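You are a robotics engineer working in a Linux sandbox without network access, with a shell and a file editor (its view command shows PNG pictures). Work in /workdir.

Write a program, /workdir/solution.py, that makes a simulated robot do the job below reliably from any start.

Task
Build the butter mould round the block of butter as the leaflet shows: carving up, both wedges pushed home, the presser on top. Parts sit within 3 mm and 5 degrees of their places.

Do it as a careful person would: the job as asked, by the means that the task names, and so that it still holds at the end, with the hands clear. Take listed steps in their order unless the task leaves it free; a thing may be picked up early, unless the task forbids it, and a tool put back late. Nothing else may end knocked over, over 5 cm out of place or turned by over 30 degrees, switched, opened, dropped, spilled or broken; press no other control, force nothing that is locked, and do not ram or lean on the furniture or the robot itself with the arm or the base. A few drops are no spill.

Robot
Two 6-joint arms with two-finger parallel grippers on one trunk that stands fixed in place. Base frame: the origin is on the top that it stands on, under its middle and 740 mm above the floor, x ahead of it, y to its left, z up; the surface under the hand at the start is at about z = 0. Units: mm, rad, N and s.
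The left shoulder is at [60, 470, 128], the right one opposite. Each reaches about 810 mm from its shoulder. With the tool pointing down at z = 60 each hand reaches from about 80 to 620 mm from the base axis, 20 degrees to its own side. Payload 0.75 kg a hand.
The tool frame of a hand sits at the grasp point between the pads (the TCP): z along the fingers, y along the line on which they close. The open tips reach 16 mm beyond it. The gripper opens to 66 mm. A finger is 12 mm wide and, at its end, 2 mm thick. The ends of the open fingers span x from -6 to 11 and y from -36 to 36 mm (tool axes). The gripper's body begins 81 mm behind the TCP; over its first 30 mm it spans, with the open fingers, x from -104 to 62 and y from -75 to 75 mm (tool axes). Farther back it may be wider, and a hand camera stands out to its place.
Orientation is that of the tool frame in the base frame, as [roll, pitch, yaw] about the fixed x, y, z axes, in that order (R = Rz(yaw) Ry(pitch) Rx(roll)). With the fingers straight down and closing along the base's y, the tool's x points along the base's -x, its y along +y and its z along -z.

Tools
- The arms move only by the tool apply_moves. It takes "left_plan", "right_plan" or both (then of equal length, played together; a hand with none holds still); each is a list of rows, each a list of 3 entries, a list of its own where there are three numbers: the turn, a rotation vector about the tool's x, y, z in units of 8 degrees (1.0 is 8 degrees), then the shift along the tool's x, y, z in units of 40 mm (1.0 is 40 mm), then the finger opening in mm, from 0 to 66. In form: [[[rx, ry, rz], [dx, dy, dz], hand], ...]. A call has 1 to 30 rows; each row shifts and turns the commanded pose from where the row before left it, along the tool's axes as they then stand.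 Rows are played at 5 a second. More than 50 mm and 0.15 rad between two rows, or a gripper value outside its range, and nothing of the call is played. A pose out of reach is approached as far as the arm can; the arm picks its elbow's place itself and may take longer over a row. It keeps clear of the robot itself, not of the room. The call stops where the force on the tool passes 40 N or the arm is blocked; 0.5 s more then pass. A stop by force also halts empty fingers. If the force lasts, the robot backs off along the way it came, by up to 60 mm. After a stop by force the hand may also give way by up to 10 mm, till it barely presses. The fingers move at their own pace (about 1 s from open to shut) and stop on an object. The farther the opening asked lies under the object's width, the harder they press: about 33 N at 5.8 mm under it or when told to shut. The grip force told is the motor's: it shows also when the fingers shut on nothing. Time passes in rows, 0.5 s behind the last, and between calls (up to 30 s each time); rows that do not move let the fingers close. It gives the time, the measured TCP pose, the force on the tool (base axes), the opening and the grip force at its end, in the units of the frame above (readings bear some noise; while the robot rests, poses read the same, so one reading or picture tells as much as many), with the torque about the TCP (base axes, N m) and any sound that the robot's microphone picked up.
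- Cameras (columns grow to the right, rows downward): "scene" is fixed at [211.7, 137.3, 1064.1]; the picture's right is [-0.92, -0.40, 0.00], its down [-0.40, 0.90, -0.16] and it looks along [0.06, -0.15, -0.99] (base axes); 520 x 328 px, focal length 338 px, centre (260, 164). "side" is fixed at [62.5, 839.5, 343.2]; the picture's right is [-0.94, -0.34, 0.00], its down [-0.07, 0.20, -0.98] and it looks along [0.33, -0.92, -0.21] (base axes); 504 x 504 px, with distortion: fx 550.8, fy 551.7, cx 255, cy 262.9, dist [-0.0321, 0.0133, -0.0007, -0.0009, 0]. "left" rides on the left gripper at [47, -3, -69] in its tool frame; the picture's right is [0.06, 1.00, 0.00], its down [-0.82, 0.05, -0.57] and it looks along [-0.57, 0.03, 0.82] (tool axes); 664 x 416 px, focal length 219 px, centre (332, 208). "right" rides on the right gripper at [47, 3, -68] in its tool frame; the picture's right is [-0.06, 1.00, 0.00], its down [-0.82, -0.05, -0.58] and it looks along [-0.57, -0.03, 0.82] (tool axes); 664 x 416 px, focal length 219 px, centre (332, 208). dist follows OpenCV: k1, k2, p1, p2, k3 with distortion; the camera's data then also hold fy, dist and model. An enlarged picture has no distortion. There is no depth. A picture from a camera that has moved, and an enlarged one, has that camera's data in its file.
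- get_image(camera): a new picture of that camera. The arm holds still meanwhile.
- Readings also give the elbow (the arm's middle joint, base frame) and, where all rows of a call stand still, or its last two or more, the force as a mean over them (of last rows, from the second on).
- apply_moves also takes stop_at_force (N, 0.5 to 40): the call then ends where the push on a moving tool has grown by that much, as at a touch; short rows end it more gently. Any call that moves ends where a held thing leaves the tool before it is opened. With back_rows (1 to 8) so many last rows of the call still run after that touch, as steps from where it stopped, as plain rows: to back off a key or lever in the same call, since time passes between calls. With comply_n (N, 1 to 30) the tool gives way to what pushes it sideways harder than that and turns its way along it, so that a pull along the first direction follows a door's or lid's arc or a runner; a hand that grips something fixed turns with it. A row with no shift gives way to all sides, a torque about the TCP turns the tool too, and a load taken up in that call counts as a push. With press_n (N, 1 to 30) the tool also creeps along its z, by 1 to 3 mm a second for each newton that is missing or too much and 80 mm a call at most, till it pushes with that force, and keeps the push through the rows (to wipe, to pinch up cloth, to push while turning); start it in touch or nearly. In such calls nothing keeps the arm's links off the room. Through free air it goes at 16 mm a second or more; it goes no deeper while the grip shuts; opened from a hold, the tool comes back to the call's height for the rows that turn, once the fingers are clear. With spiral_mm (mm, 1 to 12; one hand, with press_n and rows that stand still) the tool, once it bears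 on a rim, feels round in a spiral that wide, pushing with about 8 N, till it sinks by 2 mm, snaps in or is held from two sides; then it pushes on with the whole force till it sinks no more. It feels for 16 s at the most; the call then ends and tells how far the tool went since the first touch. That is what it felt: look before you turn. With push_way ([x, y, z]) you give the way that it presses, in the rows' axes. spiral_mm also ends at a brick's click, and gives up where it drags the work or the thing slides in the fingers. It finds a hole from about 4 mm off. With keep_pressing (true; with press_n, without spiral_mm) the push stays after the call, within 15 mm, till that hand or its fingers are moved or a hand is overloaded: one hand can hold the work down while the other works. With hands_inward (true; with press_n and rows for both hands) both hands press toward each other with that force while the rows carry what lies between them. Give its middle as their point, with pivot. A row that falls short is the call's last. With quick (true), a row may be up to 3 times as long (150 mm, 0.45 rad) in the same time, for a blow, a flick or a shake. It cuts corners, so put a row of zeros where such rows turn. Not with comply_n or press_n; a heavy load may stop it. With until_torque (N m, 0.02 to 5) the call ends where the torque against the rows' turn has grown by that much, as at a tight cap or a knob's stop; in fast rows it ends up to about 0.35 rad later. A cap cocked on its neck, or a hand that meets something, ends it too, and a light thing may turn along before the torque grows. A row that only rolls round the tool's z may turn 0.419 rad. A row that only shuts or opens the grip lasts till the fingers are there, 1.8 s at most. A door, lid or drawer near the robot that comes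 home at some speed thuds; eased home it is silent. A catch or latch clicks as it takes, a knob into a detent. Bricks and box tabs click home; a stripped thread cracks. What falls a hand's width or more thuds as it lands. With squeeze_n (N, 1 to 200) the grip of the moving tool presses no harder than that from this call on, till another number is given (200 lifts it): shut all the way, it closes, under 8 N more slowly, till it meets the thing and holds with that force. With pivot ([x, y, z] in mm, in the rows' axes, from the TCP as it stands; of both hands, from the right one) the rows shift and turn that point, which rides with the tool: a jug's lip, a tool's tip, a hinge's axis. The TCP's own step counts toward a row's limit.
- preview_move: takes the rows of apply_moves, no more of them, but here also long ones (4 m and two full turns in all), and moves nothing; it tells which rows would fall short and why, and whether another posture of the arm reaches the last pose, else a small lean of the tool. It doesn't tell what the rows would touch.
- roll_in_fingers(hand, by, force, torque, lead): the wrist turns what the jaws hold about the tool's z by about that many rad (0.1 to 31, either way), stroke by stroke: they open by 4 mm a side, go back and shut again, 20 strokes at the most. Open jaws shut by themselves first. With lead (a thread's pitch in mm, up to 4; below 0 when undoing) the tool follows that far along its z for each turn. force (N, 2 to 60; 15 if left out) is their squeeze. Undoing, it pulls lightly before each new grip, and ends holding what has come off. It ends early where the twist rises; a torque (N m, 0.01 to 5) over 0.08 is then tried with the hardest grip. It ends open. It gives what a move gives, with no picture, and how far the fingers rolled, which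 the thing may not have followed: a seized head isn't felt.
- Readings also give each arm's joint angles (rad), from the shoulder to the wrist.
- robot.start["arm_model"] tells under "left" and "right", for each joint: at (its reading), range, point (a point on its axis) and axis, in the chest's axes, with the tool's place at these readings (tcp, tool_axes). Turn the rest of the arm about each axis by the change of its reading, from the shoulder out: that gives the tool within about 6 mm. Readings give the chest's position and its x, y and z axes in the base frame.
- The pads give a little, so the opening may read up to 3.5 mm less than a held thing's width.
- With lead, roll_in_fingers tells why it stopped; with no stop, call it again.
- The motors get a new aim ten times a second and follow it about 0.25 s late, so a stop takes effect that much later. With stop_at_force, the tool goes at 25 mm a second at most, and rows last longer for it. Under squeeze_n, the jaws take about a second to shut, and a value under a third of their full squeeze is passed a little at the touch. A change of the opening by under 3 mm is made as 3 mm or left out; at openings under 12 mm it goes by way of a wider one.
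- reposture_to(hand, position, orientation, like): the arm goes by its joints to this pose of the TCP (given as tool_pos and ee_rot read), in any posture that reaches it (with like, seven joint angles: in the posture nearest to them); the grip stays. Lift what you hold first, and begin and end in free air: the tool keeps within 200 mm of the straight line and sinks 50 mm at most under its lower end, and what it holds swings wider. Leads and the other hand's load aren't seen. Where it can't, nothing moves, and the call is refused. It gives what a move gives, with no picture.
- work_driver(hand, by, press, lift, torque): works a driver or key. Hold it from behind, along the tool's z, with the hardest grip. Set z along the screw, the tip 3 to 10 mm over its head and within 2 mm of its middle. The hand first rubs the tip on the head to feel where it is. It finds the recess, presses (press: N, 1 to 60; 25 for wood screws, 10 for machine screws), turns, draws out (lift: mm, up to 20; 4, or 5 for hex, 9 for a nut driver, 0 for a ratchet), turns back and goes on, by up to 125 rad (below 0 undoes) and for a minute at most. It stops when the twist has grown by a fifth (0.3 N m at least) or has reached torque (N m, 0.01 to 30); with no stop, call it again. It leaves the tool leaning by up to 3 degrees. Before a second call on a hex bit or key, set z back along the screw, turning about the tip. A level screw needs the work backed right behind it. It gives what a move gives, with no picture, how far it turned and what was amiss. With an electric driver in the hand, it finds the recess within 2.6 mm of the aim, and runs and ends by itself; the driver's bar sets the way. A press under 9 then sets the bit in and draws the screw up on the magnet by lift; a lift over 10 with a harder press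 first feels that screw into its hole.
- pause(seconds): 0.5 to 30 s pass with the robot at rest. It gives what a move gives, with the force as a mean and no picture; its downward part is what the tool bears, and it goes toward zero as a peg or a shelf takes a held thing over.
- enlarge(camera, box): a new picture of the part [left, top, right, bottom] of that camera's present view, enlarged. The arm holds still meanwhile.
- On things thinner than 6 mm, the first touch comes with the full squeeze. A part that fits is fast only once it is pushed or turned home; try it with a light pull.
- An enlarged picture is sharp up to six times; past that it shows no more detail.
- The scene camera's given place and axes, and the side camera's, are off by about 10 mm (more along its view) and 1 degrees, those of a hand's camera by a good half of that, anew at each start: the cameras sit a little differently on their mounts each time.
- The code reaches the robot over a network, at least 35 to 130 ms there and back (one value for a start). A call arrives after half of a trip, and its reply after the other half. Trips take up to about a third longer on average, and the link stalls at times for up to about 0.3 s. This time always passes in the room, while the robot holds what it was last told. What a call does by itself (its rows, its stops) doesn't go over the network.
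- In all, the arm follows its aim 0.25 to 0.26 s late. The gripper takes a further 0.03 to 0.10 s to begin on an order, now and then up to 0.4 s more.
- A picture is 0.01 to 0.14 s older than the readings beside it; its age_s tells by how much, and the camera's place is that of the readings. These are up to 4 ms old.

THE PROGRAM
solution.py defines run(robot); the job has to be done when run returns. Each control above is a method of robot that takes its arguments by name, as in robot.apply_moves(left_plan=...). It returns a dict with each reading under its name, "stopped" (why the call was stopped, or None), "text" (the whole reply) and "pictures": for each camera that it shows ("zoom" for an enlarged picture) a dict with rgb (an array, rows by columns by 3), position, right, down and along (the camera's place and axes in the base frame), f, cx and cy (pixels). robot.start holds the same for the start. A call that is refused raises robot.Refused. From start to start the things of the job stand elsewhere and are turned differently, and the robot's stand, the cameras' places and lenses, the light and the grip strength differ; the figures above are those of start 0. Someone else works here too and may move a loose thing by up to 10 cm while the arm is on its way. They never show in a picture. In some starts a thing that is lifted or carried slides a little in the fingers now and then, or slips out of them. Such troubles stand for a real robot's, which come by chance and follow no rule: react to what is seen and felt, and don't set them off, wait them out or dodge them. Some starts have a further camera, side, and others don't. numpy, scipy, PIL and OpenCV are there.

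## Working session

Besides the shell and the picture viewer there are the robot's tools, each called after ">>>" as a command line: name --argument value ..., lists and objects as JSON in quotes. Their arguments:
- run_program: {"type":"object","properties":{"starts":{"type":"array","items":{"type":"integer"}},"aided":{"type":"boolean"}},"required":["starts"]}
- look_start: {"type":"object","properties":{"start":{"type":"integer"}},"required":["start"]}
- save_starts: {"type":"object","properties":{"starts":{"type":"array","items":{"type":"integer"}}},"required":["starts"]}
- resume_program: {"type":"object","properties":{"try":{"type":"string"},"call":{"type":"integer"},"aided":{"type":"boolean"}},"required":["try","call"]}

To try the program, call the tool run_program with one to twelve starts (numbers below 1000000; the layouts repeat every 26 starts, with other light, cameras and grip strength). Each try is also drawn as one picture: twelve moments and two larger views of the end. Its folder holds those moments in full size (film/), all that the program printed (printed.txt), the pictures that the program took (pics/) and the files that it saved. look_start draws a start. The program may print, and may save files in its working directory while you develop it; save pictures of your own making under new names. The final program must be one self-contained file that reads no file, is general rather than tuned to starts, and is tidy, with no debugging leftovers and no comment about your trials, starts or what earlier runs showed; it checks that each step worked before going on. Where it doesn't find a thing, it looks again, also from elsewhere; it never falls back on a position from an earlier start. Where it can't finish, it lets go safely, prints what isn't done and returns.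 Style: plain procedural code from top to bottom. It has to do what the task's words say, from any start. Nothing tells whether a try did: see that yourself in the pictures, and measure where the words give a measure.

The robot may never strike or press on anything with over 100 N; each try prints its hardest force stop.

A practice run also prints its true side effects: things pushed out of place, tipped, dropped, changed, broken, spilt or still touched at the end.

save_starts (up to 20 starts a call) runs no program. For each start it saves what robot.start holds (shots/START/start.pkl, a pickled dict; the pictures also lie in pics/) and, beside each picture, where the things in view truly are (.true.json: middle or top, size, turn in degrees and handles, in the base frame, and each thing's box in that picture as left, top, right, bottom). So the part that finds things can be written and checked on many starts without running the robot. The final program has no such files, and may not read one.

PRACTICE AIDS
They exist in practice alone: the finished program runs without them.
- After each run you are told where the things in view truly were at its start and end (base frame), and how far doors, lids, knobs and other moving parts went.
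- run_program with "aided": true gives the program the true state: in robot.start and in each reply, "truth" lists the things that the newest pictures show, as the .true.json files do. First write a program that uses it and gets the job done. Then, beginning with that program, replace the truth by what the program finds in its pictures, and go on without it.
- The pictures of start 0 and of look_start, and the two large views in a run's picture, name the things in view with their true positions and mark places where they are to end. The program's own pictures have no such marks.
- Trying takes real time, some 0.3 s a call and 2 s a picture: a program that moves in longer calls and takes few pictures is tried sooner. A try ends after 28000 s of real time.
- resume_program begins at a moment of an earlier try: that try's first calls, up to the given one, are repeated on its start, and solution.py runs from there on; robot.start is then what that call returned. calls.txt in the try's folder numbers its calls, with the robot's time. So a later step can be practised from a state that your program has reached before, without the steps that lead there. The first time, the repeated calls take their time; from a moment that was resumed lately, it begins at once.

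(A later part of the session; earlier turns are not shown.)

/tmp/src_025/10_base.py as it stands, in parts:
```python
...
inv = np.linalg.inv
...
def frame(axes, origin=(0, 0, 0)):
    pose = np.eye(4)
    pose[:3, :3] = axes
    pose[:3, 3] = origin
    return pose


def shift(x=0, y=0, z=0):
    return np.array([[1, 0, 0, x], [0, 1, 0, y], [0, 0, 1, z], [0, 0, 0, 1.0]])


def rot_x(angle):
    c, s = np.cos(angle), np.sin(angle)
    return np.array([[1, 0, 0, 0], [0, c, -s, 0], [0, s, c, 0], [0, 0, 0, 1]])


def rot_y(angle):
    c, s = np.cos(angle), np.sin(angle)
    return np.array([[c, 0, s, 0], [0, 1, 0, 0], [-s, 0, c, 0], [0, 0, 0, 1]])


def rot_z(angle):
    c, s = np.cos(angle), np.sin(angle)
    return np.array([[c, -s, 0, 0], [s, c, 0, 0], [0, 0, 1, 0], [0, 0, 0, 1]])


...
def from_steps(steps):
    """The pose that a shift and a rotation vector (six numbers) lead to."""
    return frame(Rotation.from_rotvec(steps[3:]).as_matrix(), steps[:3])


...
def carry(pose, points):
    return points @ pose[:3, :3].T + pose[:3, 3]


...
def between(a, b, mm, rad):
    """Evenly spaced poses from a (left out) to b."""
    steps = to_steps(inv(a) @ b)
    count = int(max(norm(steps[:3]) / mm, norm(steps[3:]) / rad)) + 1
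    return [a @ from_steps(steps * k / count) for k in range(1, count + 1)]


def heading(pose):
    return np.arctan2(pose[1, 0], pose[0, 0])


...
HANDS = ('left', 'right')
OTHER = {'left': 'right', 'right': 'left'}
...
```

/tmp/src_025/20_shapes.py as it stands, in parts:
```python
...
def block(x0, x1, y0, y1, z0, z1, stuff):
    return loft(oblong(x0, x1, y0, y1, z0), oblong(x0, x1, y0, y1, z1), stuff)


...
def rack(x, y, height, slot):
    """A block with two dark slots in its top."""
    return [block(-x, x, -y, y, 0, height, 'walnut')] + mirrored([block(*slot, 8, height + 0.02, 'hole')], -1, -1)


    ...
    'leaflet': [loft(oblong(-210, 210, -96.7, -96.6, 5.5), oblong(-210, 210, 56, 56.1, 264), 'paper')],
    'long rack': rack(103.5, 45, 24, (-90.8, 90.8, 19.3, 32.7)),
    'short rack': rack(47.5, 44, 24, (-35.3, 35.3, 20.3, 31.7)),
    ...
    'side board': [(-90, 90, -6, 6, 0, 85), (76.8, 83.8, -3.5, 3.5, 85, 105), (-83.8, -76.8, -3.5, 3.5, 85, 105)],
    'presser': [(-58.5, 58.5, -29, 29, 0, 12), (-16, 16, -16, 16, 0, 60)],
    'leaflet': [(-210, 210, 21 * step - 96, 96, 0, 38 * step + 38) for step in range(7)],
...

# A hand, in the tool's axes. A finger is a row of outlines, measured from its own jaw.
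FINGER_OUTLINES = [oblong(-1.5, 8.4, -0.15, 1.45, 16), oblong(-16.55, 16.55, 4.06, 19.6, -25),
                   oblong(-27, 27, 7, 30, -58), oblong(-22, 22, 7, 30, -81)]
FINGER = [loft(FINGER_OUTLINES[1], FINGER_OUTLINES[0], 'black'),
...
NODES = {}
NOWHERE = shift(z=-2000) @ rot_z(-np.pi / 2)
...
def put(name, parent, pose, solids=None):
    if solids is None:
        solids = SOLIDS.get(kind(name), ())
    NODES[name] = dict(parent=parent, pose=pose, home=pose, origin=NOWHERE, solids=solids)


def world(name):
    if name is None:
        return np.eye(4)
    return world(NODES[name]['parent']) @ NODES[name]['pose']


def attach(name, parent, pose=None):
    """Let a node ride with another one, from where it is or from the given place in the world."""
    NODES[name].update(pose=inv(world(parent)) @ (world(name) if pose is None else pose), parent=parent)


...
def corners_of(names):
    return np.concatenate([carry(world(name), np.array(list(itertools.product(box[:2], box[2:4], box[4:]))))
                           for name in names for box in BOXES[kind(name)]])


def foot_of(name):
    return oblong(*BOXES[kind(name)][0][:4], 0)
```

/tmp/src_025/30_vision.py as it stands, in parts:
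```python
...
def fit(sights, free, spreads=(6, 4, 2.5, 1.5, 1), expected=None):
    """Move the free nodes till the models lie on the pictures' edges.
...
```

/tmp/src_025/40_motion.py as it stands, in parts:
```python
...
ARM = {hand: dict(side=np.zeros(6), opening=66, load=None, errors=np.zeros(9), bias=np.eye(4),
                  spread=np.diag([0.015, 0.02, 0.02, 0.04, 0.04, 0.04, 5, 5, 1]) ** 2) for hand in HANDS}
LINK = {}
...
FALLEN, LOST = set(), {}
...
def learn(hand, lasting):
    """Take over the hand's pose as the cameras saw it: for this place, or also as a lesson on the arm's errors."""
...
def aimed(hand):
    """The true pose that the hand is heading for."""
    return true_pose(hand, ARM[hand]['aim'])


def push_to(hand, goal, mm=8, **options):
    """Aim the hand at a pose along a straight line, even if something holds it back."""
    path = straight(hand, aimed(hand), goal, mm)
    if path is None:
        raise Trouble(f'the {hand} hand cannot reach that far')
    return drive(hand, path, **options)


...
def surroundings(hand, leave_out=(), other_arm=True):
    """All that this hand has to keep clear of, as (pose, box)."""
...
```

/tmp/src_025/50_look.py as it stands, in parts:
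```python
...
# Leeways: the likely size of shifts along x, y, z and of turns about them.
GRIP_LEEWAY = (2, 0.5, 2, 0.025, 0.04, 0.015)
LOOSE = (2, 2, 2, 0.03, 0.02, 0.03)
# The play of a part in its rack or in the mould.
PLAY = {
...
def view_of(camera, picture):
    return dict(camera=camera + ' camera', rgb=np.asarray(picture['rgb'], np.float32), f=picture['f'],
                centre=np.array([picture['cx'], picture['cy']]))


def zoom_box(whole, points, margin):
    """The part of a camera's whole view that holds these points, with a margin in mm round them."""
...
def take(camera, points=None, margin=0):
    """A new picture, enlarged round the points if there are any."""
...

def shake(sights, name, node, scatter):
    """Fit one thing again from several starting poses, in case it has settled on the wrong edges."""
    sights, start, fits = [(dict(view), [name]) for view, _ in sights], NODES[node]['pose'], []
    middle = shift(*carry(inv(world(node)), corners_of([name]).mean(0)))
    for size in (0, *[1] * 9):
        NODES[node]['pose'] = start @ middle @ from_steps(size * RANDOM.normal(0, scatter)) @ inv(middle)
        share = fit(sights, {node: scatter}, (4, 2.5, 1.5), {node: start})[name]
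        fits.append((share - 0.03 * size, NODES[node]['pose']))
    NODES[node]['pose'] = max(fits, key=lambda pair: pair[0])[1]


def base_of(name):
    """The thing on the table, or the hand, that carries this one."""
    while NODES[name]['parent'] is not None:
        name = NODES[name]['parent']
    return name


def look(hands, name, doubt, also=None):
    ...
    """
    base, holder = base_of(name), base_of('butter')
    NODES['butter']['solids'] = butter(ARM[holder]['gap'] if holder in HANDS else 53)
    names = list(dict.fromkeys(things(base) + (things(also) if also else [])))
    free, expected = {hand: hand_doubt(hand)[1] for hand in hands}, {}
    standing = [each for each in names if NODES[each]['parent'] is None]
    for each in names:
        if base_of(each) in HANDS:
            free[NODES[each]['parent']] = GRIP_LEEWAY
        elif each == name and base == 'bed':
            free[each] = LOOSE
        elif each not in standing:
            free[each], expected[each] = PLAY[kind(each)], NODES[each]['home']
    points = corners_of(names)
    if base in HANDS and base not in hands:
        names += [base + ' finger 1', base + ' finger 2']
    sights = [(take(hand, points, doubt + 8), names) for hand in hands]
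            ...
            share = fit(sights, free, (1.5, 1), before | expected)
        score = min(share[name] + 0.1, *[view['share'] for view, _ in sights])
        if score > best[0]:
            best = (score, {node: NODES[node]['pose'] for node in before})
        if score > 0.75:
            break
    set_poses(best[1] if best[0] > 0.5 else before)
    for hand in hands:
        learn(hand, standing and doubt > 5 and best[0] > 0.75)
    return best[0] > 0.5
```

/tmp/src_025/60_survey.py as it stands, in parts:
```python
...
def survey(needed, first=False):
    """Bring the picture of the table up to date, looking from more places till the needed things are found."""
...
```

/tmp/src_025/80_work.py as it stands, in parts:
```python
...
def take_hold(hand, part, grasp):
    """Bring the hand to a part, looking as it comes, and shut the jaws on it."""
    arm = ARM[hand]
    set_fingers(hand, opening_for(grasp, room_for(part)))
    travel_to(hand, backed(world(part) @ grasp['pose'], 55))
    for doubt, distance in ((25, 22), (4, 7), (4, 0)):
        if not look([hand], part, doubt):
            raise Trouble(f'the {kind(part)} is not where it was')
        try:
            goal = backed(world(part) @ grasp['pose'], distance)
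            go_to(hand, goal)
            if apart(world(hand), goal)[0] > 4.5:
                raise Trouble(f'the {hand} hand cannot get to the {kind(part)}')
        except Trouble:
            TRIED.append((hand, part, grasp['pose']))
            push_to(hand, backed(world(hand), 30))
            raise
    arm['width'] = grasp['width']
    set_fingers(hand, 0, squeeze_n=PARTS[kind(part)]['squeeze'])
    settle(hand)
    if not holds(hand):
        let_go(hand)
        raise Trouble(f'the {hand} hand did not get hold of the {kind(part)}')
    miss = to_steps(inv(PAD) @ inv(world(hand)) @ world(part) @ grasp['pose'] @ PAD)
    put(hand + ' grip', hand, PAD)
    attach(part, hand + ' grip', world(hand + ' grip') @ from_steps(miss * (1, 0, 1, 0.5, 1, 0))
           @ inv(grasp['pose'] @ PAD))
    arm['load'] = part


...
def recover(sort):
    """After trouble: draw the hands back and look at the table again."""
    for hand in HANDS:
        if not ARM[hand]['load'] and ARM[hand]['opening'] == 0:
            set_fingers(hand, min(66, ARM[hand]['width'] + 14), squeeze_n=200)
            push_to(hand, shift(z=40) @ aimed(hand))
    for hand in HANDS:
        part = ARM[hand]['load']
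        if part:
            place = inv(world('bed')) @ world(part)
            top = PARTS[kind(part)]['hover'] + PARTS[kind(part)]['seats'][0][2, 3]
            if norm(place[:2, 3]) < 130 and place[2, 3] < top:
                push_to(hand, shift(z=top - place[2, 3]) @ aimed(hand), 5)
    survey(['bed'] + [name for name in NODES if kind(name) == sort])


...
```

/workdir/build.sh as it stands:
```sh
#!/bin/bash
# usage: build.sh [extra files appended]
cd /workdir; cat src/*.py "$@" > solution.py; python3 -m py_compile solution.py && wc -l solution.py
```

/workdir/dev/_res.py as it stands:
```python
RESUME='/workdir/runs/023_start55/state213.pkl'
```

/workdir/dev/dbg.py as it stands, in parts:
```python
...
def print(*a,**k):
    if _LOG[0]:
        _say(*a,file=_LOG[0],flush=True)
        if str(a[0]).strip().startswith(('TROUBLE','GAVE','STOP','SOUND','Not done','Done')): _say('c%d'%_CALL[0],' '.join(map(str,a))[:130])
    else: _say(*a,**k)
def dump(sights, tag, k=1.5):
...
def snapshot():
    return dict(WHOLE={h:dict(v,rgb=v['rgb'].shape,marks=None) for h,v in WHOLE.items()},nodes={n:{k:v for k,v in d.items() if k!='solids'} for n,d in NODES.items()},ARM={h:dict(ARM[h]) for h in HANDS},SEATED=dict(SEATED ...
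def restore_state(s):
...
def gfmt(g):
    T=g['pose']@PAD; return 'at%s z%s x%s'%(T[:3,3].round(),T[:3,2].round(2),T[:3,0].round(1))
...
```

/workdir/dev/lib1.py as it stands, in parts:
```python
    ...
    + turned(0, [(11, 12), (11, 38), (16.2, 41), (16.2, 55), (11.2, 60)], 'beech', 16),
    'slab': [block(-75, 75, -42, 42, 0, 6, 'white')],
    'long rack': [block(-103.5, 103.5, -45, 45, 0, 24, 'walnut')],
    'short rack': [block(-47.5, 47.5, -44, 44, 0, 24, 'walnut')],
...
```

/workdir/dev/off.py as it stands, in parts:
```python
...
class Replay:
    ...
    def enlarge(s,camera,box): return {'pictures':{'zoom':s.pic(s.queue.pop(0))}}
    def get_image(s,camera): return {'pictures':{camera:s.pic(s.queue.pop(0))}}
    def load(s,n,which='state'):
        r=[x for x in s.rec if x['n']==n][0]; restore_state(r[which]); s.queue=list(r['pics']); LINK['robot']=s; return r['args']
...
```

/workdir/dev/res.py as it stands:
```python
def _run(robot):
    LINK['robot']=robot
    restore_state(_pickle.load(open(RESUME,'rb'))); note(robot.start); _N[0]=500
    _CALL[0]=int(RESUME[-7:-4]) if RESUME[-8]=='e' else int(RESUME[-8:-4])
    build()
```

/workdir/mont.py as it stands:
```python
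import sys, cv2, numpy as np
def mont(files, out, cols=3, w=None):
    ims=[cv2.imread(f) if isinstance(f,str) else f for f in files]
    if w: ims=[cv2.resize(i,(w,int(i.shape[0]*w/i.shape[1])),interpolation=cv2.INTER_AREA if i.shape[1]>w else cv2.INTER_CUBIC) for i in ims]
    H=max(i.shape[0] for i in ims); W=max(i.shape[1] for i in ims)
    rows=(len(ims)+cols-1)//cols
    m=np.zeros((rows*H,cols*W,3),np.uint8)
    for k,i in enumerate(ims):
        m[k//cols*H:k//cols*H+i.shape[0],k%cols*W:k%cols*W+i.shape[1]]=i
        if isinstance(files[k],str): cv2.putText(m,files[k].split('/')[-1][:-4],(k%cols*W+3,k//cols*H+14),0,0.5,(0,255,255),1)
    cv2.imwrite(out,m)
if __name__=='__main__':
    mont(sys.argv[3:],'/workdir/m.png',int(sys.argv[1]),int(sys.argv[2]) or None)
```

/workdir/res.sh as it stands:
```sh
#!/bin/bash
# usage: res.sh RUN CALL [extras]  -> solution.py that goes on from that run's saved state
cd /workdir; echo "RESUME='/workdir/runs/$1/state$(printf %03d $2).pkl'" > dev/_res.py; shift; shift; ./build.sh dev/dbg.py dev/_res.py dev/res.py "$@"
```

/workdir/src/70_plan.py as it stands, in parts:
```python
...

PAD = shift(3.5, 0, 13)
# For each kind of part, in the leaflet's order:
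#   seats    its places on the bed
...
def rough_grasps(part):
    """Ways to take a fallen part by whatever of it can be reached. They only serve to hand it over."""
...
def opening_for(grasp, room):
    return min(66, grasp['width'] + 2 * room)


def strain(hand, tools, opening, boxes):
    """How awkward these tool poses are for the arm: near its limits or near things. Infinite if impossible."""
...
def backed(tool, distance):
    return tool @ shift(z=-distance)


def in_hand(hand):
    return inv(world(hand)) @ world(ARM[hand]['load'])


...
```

View /workdir/runs/026_start55/film.png

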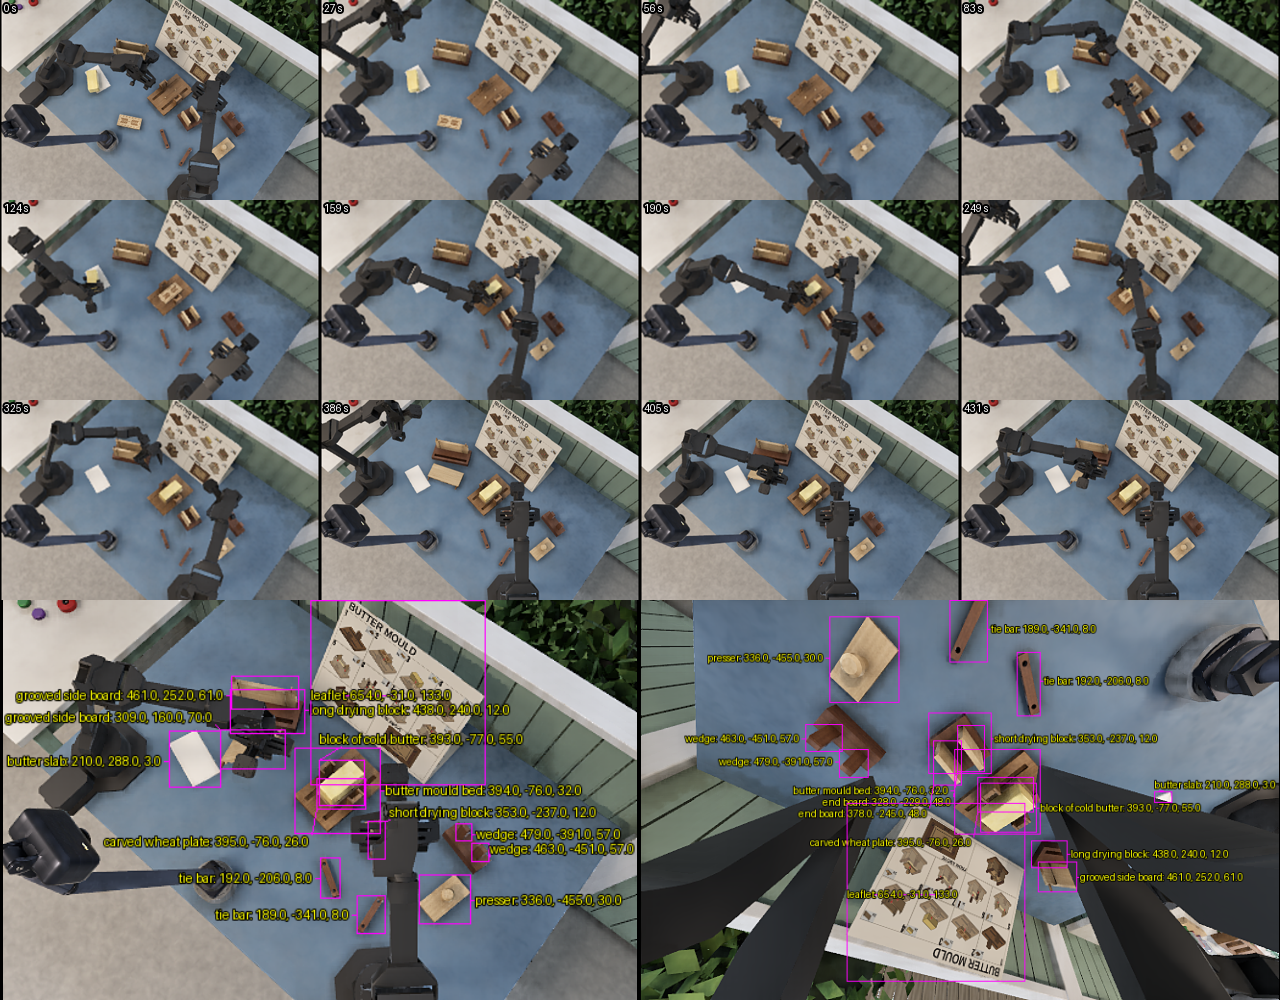

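```bash
cd /workdir; grep -c . runs/026_start55/calls.txt; ls runs/026_start55/*.pkl; cat > dev/exp8.py <<'E'
def build():
    part=[p for p in FALLEN][0]
    opts=[]
    T=world(part); up=Rotation.align_vectors([[0,0,1]],[T[:3,2]])[0].as_matrix()
    end=frame(up@T[:3,:3],T[:3,3]); end[2,3]=max(T[2,3]-6,0)
    way=between(T,end,1e3,0.1)
    for hand in HANDS:
        boxes=surroundings(hand,(),False); b2=surroundings(hand,[part],False)
        for g in rough_grasps(part):
            tool=world(part)@g['pose']
            c=g['cost']+strain(hand,[tool,backed(tool,25),backed(tool,55)],opening_for(g,11),boxes)
            if c<np.inf: c+=sum(strain(hand,[way[k]@g['pose']],10,b2) for k in (4,8,12,-1))
            if c<np.inf: opts.append((c,hand,g))
    opts.sort(key=lambda o:o[0])
    for c,h,g in opts[:12]: print('OPT %.1f'%c,h,gfmt(g))
    c,hand,g=opts[0]
    take_hold(hand,part,g)
    def tr(tag):
        rep=LINK['robot'].get_image(camera='scene'); T=world(part)
        print('TRUTH',tag,ARM[hand]['gap'],carry(T,np.array([0,0,52.5])),'%.0f %.0f'%(np.degrees(heading(T)),np.degrees(np.arccos(T[2,2]))),[(t['centre'],t['yaw'],t['tilt'],t['foot_top_z']) for t in rep['truth'] if 'side board' in t['name']][:1])
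    tr('held')
    for k,p in enumerate(way):
        push_to(hand,p@inv(in_hand(hand)),5)
        if k%4==3: tr('arc')
    for k in range(2):
        push_to(hand,shift(z=40)@aimed(hand),5); tr('up')
    for k in range(3):
        LINK['robot'].pause(seconds=20); tr('later')
    push_to(hand,shift(0,-100,30)@aimed(hand),12); tr('moved')
    T=world(part)
    for a in (0.15,-0.15,0.3,-0.3,0):
        push_to(hand,T@shift(z=95)@rot_x(a)@shift(z=-95)@inv(in_hand(hand)),12); tr('tilt %.2f'%a)
    LINK['robot'].get_image(camera=hand)
E
./res.sh 026_start55 241 dev/exp8.py; sed -n 236,246p runs/026_start55/calls.txt
```

```text
264
runs/026_start55/locate241.pkl
runs/026_start55/looks.pkl
runs/026_start55/state213.pkl
runs/026_start55/state241.pkl
1972 solution.py
236 376.8 s get_image
237 376.9 s enlarge
238 377.0 s enlarge
239 377.1 s enlarge
240 377.2 s enlarge
241 385.6 s get_image
242 387.6 s apply_moves
243 392.8 s apply_moves
244 392.9 s enlarge
245 394.9 s apply_moves
246 395.1 s enlarge
```

>>> resume_program --try "026_start55" --call 241 --aided true

```text
start 55: the program ran to its end; ended at 403 s after 13 calls; force stops 1, the hardest at 40 N; side effects: none; picture: runs/027_start55/film.png
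truly, at the start (base frame, mm): butter mould bed middle [394.0, -76.0, 32.0], turned 172.0 degrees; carved wheat plate middle [143.0, -14.0, 8.0], turned 118.0 degrees; block of cold butter middle [182.0, 284.0, 28.0], turned -130.0 degrees; grooved side board middle [416.0, 227.0, 61.0], turned -63.0 degrees; grooved side board middle [463.0, 251.0, 61.0], turned -63.0 degrees; end board middle [328.0, -229.0, 48.0], turned -18.0 degrees; end board middle [378.0, -245.0, 48.0], turned -18.0 degrees; wedge middle [479.0, -391.0, 57.0], turned -105.0 degrees; tie bar middle [192.0, -206.0, 8.0], turned 150.0 degrees; wedge middle [463.0, -451.0, 57.0], turned -105.0 degrees; tie bar middle [189.0, -341.0, 8.0], turned -83.0 degrees; presser middle [336.0, -455.0, 30.0], turned 168.0 degrees; short drying block middle [353.0, -237.0, 12.0], turned -108.0 degrees; wedge block middle [471.0, -421.0, 18.0], turned -105.0 degrees; long drying block middle [440.0, 239.0, 12.0], turned -63.0 degrees; butter slab middle [211.0, 287.0, 3.0], turned -108.0 degrees
truly, at the end (base frame, mm): butter mould bed middle [394.0, -76.0, 32.0], turned 172.0 degrees; carved wheat plate middle [395.0, -76.0, 26.0], turned 171.0 degrees; block of cold butter middle [393.0, -77.0, 55.0], turned -9.0 degrees; grooved side board middle [324.0, 177.0, 6.0], turned -72.0 degrees; grooved side board middle [461.0, 252.0, 61.0], turned -63.0 degrees; end board middle [328.0, -229.0, 48.0], turned -18.0 degrees; end board middle [378.0, -245.0, 48.0], turned -18.0 degrees; wedge middle [479.0, -391.0, 57.0], turned -105.0 degrees; tie bar middle [192.0, -206.0, 8.0], turned 150.0 degrees; wedge middle [463.0, -451.0, 57.0], turned -105.0 degrees; tie bar middle [189.0, -341.0, 8.0], turned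 -83.0 degrees; presser middle [336.0, -455.0, 30.0], turned 168.0 degrees; butter slab middle [218.0, 286.0, 3.0], turned -107.0 degrees; long drying block middle [438.0, 240.0, 12.0], turned -63.0 degrees; short drying block middle [353.0, -237.0, 12.0], turned -108.0 degrees; wedge block middle [471.0, -421.0, 18.0], turned -105.0 degrees
c253   STOP 253 stopped in row 2 (left hand): the force on the tool passed its limit at 40 N (the readings are from after the stop); th
c254 GAVE UP the left hand met something
real 12 s, cpu 2 s seated 2 looks 503
```

```bash
cd /workdir; cut -c1-240 runs/027_start55/log.txt
```

```text
OPT 5.7 left at[-80.  -0.  95.] z[ 0.  -0.7 -0.7] x[-0.  -0.7  0.7]
OPT 5.9 left at[80. -0. 95.] z[ 0.  -0.7 -0.7] x[-0.  -0.7  0.7]
  look500 c244  0.91 v0.91 l[0.3 -1.0 -1.3|0.3 -0.1 0.1] go
  look501 c247  0.89 v0.89 go 2.4+1 0.4-0
  look502 c250  0.89 v0.89 go 1.3+1 1.0+1
  STOP 253 stopped in row 2 (left hand): the force on the tool passed its limit at 40 N (the readings are from after the stop); the commanded pose is now the measured one | t: 401.6 left_tool_pos: [248.9, 240.9, 24.0] left_ee_rot: [3.096, 0
GAVE UP the left hand met something
```

```bash
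cd /workdir; ls runs/027_start55/film; python3 mont.py 2 640 runs/027_start55/d501.jpg runs/027_start55/d502.jpg $(ls runs/027_start55/film/* | tail -2); tail -14 runs/027_start55/calls.txt
```

```text
00_353s.png
01_353s.png
02_371s.png
03_371s.png
04_371s.png
05_371s.png
06_386s.png
07_386s.png
08_386s.png
09_386s.png
10_403s.png
11_403s.png
241 385.6 s get_image
242 387.8 s apply_moves
243 392.7 s apply_moves
244 392.8 s enlarge
245 394.7 s apply_moves
246 395.8 s apply_moves
247 395.9 s enlarge
248 397.2 s apply_moves
249 398.2 s apply_moves
250 398.3 s enlarge
251 399.5 s apply_moves
252 400.5 s apply_moves
253 401.6 s apply_moves
254 403.2 s apply_moves
```

View /workdir/m.png

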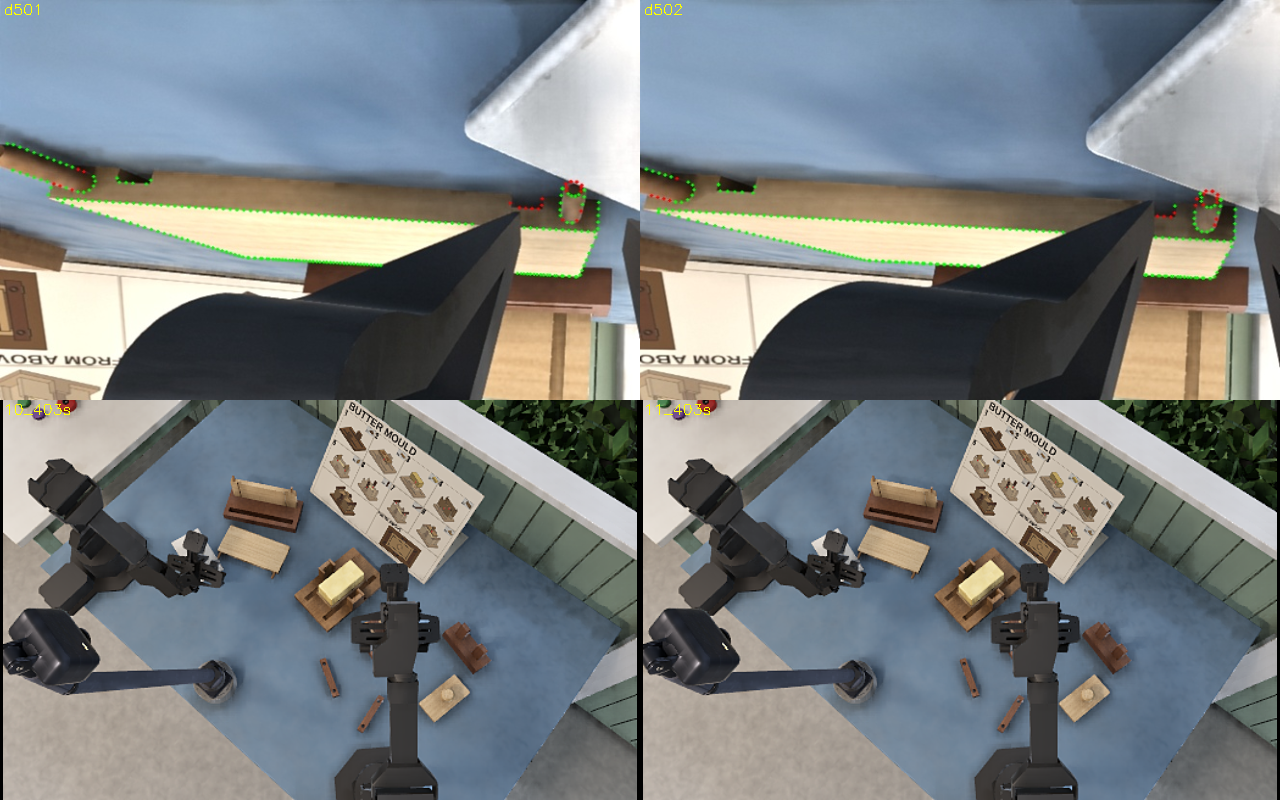

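```bash
cd /workdir; python3 - <<'E'
import json,glob
for f in sorted(glob.glob('shots/*/pics/000_scene.true.json'))[:14]:
    d=json.load(open(f)); d=d if isinstance(d,list) else d.get('things',d)
    s=[t for t in d if 'slab' in t['name']]; b=[t for t in d if 'cold' in t['name']]
    print(f[6:9],[(t['centre'],t['size'],t['yaw']) for t in s+b])
E
```

```text
0/p [([208.0, 283.0, 3.0], [150.0, 84.0, 6.0], -91.0), ([175.0, 280.0, 28.0], [112.0, 53.0, 44.0], -65.0)]
1/p [([216.0, 530.0, 28.0], [112.0, 53.0, 44.0], -80.0)]
10/ [([271.0, 417.0, 3.0], [150.0, 84.0, 6.0], -68.0), ([237.0, 425.0, 28.0], [112.0, 53.0, 44.0], -87.0)]
11/ [([231.0, 438.0, 28.0], [112.0, 53.0, 44.0], 175.0)]
12/ [([251.0, 543.0, 27.0], [112.0, 53.0, 44.0], 106.0)]
2/p [([249.0, 391.0, 28.0], [112.0, 53.0, 44.0], 46.0)]
3/p [([211.0, 287.0, 3.0], [150.0, 84.0, 6.0], -108.0), ([182.0, 284.0, 28.0], [112.0, 53.0, 44.0], -130.0)]
4/p [([283.0, 326.0, 3.0], [150.0, 84.0, 6.0], -84.0), ([252.0, 345.0, 28.0], [112.0, 53.0, 44.0], -174.0)]
5/p [([226.0, 490.0, 28.0], [112.0, 53.0, 44.0], -132.0)]
6/p [([238.0, 418.0, 26.0], [112.0, 53.0, 44.0], -165.0)]
7/p [([232.0, 302.0, 3.0], [150.0, 84.0, 6.0], -113.0), ([188.0, 318.0, 28.0], [112.0, 53.0, 44.0], 58.0)]
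8/p [([297.0, 485.0, 28.0], [112.0, 53.0, 44.0], -42.0)]
9/p [([208.0, 402.0, 26.0], [112.0, 53.0, 44.0], 101.0)]
```

```bash
cd /workdir; python3 - <<'E'
p='src/20_shapes.py'; s=open(p).read()
s=s.replace('''    'long rack': rack(''','''    'slab': [block(-75, 75, -42, 42, 0, 6, 'white')],
    'long rack': rack(''')
s=s.replace("""(-16, 16, -16, 16, 0, 60)],""","""(-11, 11, -11, 11, 12, 38), (-16, 16, -16, 16, 38, 60)],""")
open(p,'w').write(s)
p='src/80_work.py'; s=open(p).read()
s=s.replace('''    survey(['bed'] + [name''','''    if 'slab' not in NODES:
        put('slab', None, NOWHERE)
    survey(['bed'] + [name''')
open(p,'w').write(s)
E
cat > dev/exp8.py <<'E'
def build():
    recover('side board')
    part=[p for p in FALLEN][0]
    opts=[]
    for hand in HANDS:
        boxes=surroundings(hand,(),False)
        for g in rough_grasps(part):
            tool=world(part)@g['pose']
            c=g['cost']+strain(hand,[tool,backed(tool,25),backed(tool,55),shift(z=230)@tool],opening_for(g,11),boxes)
            if c<np.inf: opts.append((c,hand,g))
    opts.sort(key=lambda o:o[0])
    for c,h,g in opts[:12]: print('OPT %.1f'%c,h,gfmt(g))
    c,hand,g=opts[0]
    _pickle.dump(snapshot(),open('state%03d.pkl'%_CALL[0],'wb'))
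    take_hold(hand,part,g)
    def tr(tag):
        rep=LINK['robot'].get_image(camera='scene')
        print('TRUTH',tag,ARM[hand]['gap'],world(hand)[:3,3],[(t['centre'],t['yaw'],t['tilt'],t['foot_top_z']) for t in rep['truth'] if 'side board' in t['name']])
    tr('held')
    for k in range(3):
        push_to(hand,shift(z=77)@aimed(hand),5); tr('up')
    for k in range(3):
        LINK['robot'].pause(seconds=20); tr('later')
    pts=carry(world(hand),np.array([[0,0,100.]]))
    views=[take(hand),take(OTHER[hand]),view_of('scene',LINK['robot'].enlarge(camera='scene',box=zoom_box(take('scene'),pts,130))['pictures']['zoom'])]
    _pickle.dump((snapshot(),views),open('hang.pkl','wb'))
    push_to(hand,shift(0,-100,0)@aimed(hand),12); tr('moved')
    push_to(hand,shift(0,100,0)@aimed(hand),12); tr('moved')
E
./res.sh 023_start55 213 dev/exp8.py
```

```text
1970 solution.py
```

>>> resume_program --try "023_start55" --call 213 --aided true

```text
start 55: the program ran to its end; ended at 479 s after 57 calls; force stops 0; side effects: mould side1 is still touched; picture: runs/028_start55/film.png
truly, at the start (base frame, mm): butter mould bed middle [394.0, -76.0, 32.0], turned 172.0 degrees; carved wheat plate middle [143.0, -14.0, 8.0], turned 118.0 degrees; block of cold butter middle [182.0, 284.0, 28.0], turned -130.0 degrees; grooved side board middle [416.0, 227.0, 61.0], turned -63.0 degrees; grooved side board middle [463.0, 251.0, 61.0], turned -63.0 degrees; end board middle [328.0, -229.0, 48.0], turned -18.0 degrees; end board middle [378.0, -245.0, 48.0], turned -18.0 degrees; wedge middle [479.0, -391.0, 57.0], turned -105.0 degrees; tie bar middle [192.0, -206.0, 8.0], turned 150.0 degrees; wedge middle [463.0, -451.0, 57.0], turned -105.0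 degrees; tie bar middle [189.0, -341.0, 8.0], turned -83.0 degrees; presser middle [336.0, -455.0, 30.0], turned 168.0 degrees; short drying block middle [353.0, -237.0, 12.0], turned -108.0 degrees; wedge block middle [471.0, -421.0, 18.0], turned -105.0 degrees; long drying block middle [440.0, 239.0, 12.0], turned -63.0 degrees; butter slab middle [211.0, 287.0, 3.0], turned -108.0 degrees
truly, at the end (base frame, mm): butter mould bed middle [394.0, -76.0, 32.0], turned 172.0 degrees; carved wheat plate middle [395.0, -76.0, 26.0], turned 171.0 degrees; block of cold butter middle [393.0, -77.0, 55.0], turned -9.0 degrees; grooved side board middle [308.0, 133.0, 154.0], turned -38.0 degrees; grooved side board middle [461.0, 252.0, 61.0], turned -63.0 degrees; end board middle [328.0, -229.0, 48.0], turned -18.0 degrees; end board middle [378.0, -245.0, 48.0], turned -18.0 degrees; wedge middle [479.0, -391.0, 57.0], turned -105.0 degrees; tie bar middle [192.0, -206.0, 8.0], turned 150.0 degrees; wedge middle [463.0, -451.0, 57.0], turned -105.0 degrees; tie bar middle [189.0, -341.0, 8.0], turned -83.0 degrees; presser middle [336.0, -455.0, 30.0], turned 168.0 degrees; long drying block middle [438.0, 240.0, 12.0], turned -63.0 degrees; butter slab middle [211.0, 288.0, 3.0], turned -108.0 degrees; short drying block middle [353.0, -237.0, 12.0], turned -108.0 degrees; leaflet middle [654.0, -31.0, 133.0], turned -93.0 degrees
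c270 GAVE UP the left hand cannot reach that far
real 89 s, cpu 13 s seated 2 looks 503
```

```bash
cd /workdir; cut -c1-240 runs/028_start55/log.txt; python3 mont.py 3 480 $(ls runs/028_start55/pics/*.png | tail -6 | head -4)
```

```text
LOSTAT side board 1 [367.7 112.3 69.3|0.0 1.6 -94.7] from [430.1 223.0 8.0|-0.0 -0.0 -63.4]
SEARCH scene camera 1 missing [] ('slab', '[225.7 283.1 -0.0|-0.0 -0.0 -108.4]')
LOCATE c241 side board 1 True [329.2 176.    7.2] yaw -71 tilt 91 z 0..14 8s TRUTH [317.0, 180.0, 6.0] -70.0 90 [0.0, 12.0] TRUTH [461.0, 252.0, 61.0] -63.0 0 [8.0, 113.0]
OPT 4.2 left at[80.  0. 95.] z[-0. -1.  0.] x[-0. -0. -1.]
OPT 4.2 left at[80.  0. 95.] z[-0.  -1.  -0.2] x[-0.   0.2 -1. ]
OPT 4.4 left at[80.  0. 95.] z[-0.  -1.  -0.2] x[ 0.  -0.2  1. ]
OPT 4.4 left at[80.  0. 95.] z[-0. -1.  0.] x[0. 0. 1.]
OPT 4.8 left at[80.  0. 95.] z[-0.  -0.9 -0.5] x[-0.   0.5 -0.9]
OPT 4.8 left at[80.  0. 95.] z[-0.  -0.9 -0.5] x[ 0.  -0.5  0.9]
OPT 5.7 left at[80.  0. 95.] z[-0.  -0.7 -0.7] x[ 0.  -0.7  0.7]
OPT 6.0 right at[80.  0. 95.] z[-0.  -0.7 -0.7] x[ 0.  -0.7  0.7]
  look500 c244  0.90 v0.90 l[-0.9 0.4 -1.4|0.1 0.2 -0.0] go 0.7-5
  look501 c247  0.91 v0.91 go 0.6+3 1.1-1
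  look502 c250  0.91 v0.91 go 1.5-1 1.1-2
TRUTH held 6.0 [314.2  85.   16.5] [([318.0, 179.0, 6.0], -70.0, 90, [0.0, 12.0]), ([461.0, 252.0, 61.0], -63.0, 0, [8.0, 113.0])]
TRUTH up 5.9 [313.6  85.1  90.2] [([315.0, 173.0, 45.0], -67.0, 81, [0.0, 90.0]), ([461.0, 252.0, 61.0], -63.0, 0, [8.0, 113.0])]
TRUTH up 5.9 [314.1  85.  167.6] [([306.0, 146.0, 84.0], -48.0, 70, [-1.0, 170.0]), ([461.0, 252.0, 61.0], -63.0, 0, [8.0, 113.0])]
TRUTH up 6.0 [314.6  84.4 245.2] [([305.0, 136.0, 156.0], -41.0, 68, [64.0, 248.0]), ([461.0, 252.0, 61.0], -63.0, 0, [8.0, 113.0])]
TRUTH later 6.0 [314.6  84.4 245.2] [([307.0, 135.0, 156.0], -40.0, 68, [63.0, 249.0]), ([461.0, 252.0, 61.0], -63.0, 0, [8.0, 113.0])]
TRUTH later 6.0 [314.6  84.4 245.2] [([307.0, 134.0, 155.0], -39.0, 68, [62.0, 248.0]), ([461.0, 252.0, 61.0], -63.0, 0, [8.0, 113.0])]
TRUTH later 6.0 [314.6  84.4 245.2] [([308.0, 133.0, 154.0], -38.0, 68, [61.0, 247.0]), ([461.0, 252.0, 61.0], -63.0, 0, [8.0, 113.0])]
GAVE UP the left hand cannot reach that far
```

View /workdir/m.png

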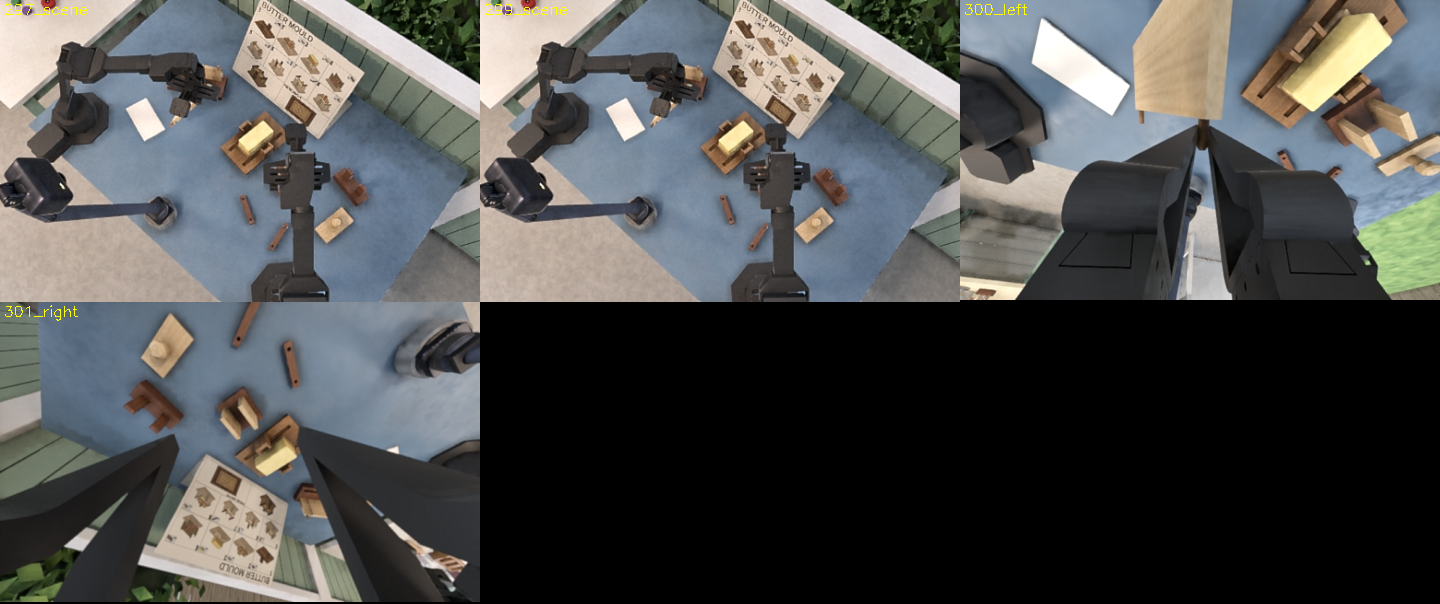

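```bash
cd /workdir; python3 - <<'E'
def sub(p,a,b,n=1):
    s=open(p).read(); assert s.count(a)>=1,(p,a); open(p,'w').write(s.replace(a,b) if n==0 else s.replace(a,b,n))
sub('src/70_plan.py','PAD = shift(3.5, 0, 13)\n','')
sub('src/20_shapes.py','''# A hand, in the tool's axes. A finger is a row of outlines, measured from its own jaw.
''','''# A hand, in the tool's axes. A finger is a row of outlines, measured from its own jaw.
PAD = shift(3.5, 0, 13)
''')
sub('src/20_shapes.py','''def foot_of(name):''','''def middle_of(name):
    return corners_of([name])[:8].mean(0)


def foot_of(name):''')
sub('src/50_look.py','''GRIP_LEEWAY = (2, 0.5, 2, 0.025, 0.04, 0.015)
''','''GRIP_LEEWAY = (2, 0.5, 2, 0.025, 0.04, 0.015)
SWINGING = (2, 1, 2, 0.1, 0.1, 0.06)
''')
sub('src/50_look.py','''def shake(sights''','''def hold_at(hand, part, pose):
    put(hand + ' grip', hand, PAD)
    attach(part, hand + ' grip', pose)


def by_pin(hand):
    return ARM[hand]['load'] and ARM[hand]['width'] < 8


def see_hang(hand):
    """Find out how far a hand's load has swung down between the jaws, or rolled round the pin that they hold."""
    part = ARM[hand]['load']
    sights, pad, start, height = [(take(hand), [part])], world(hand) @ PAD, world(part), middle_of(part)[2]
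    pin, best = frame(start[:3, :3], pad[:3, 3]), (0.5, start)
    for swing, roll in itertools.product(range(-60, 61, 12), range(-100, 101, 20) if by_pin(hand) else [0]):
        hold_at(hand, part, pad @ rot_y(np.radians(swing)) @ inv(pad) @ pin @ rot_z(np.radians(roll)) @ inv(pin) @ start)
        if middle_of(part)[2] < height + 10:
            share = fit(sights, {hand + ' grip': SWINGING}, (12, 8, 4, 2, 1.5))[part] - abs(swing) / 1000
            best = max(best, (share, world(part)), key=lambda pair: pair[0])
    hold_at(hand, part, best[1])


def shake(sights''')
sub('src/50_look.py',"free[NODES[each]['parent']] = GRIP_LEEWAY","free[NODES[each]['parent']] = SWINGING if by_pin(base_of(each)) else GRIP_LEEWAY")
sub('src/50_look.py',"learn(hand, standing and doubt > 5 and best[0] > 0.75)","learn(hand, standing and base not in FALLEN and doubt > 5 and best[0] > 0.75)")
sub('src/80_work.py','''    put(hand + ' grip', hand, PAD)
    attach(part, hand + ' grip', world(hand + ' grip') @ from_steps(miss * (1, 0, 1, 0.5, 1, 0))
           @ inv(grasp['pose'] @ PAD))
''','''    hold_at(hand, part, world(hand) @ PAD @ from_steps(miss * (1, 0, 1, 0.5, 1, 0)) @ inv(grasp['pose'] @ PAD))
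''')
E
./mkall.sh; cat > /tmp/t.py <<'E'
exec(open('/workdir/dev/off.py').read())
snap,views=pickle.load(open('/workdir/runs/028_start55/hang.pkl','rb'))
restore_state(snap)
take=lambda *a:views[0]
t=time.time(); see_hang('left'); part=ARM['left']['load']; T=world(part); c=corners_of([part])
print(time.time()-t,carry(T,np.array([0,0,52.5])),'yaw %.0f tilt %.0f z %.0f..%.0f'%(np.degrees(heading(T)),np.degrees(np.arccos(T[2,2])),c[:,2].min(),c[:,2].max()))
print(fit([(views[0],[part])],{'left grip':SWINGING},(1.5,1)))
dump([(views[0],[part])],'h')
E
cd /tmp && python3 t.py
```

```text
5.113000392913818 [317.  131.1 155.6] yaw -39 tilt 68 z 62..243
{'side board 1': np.float64(0.8781362007168457), 'all': np.float64(0.8781362007168457)}
```

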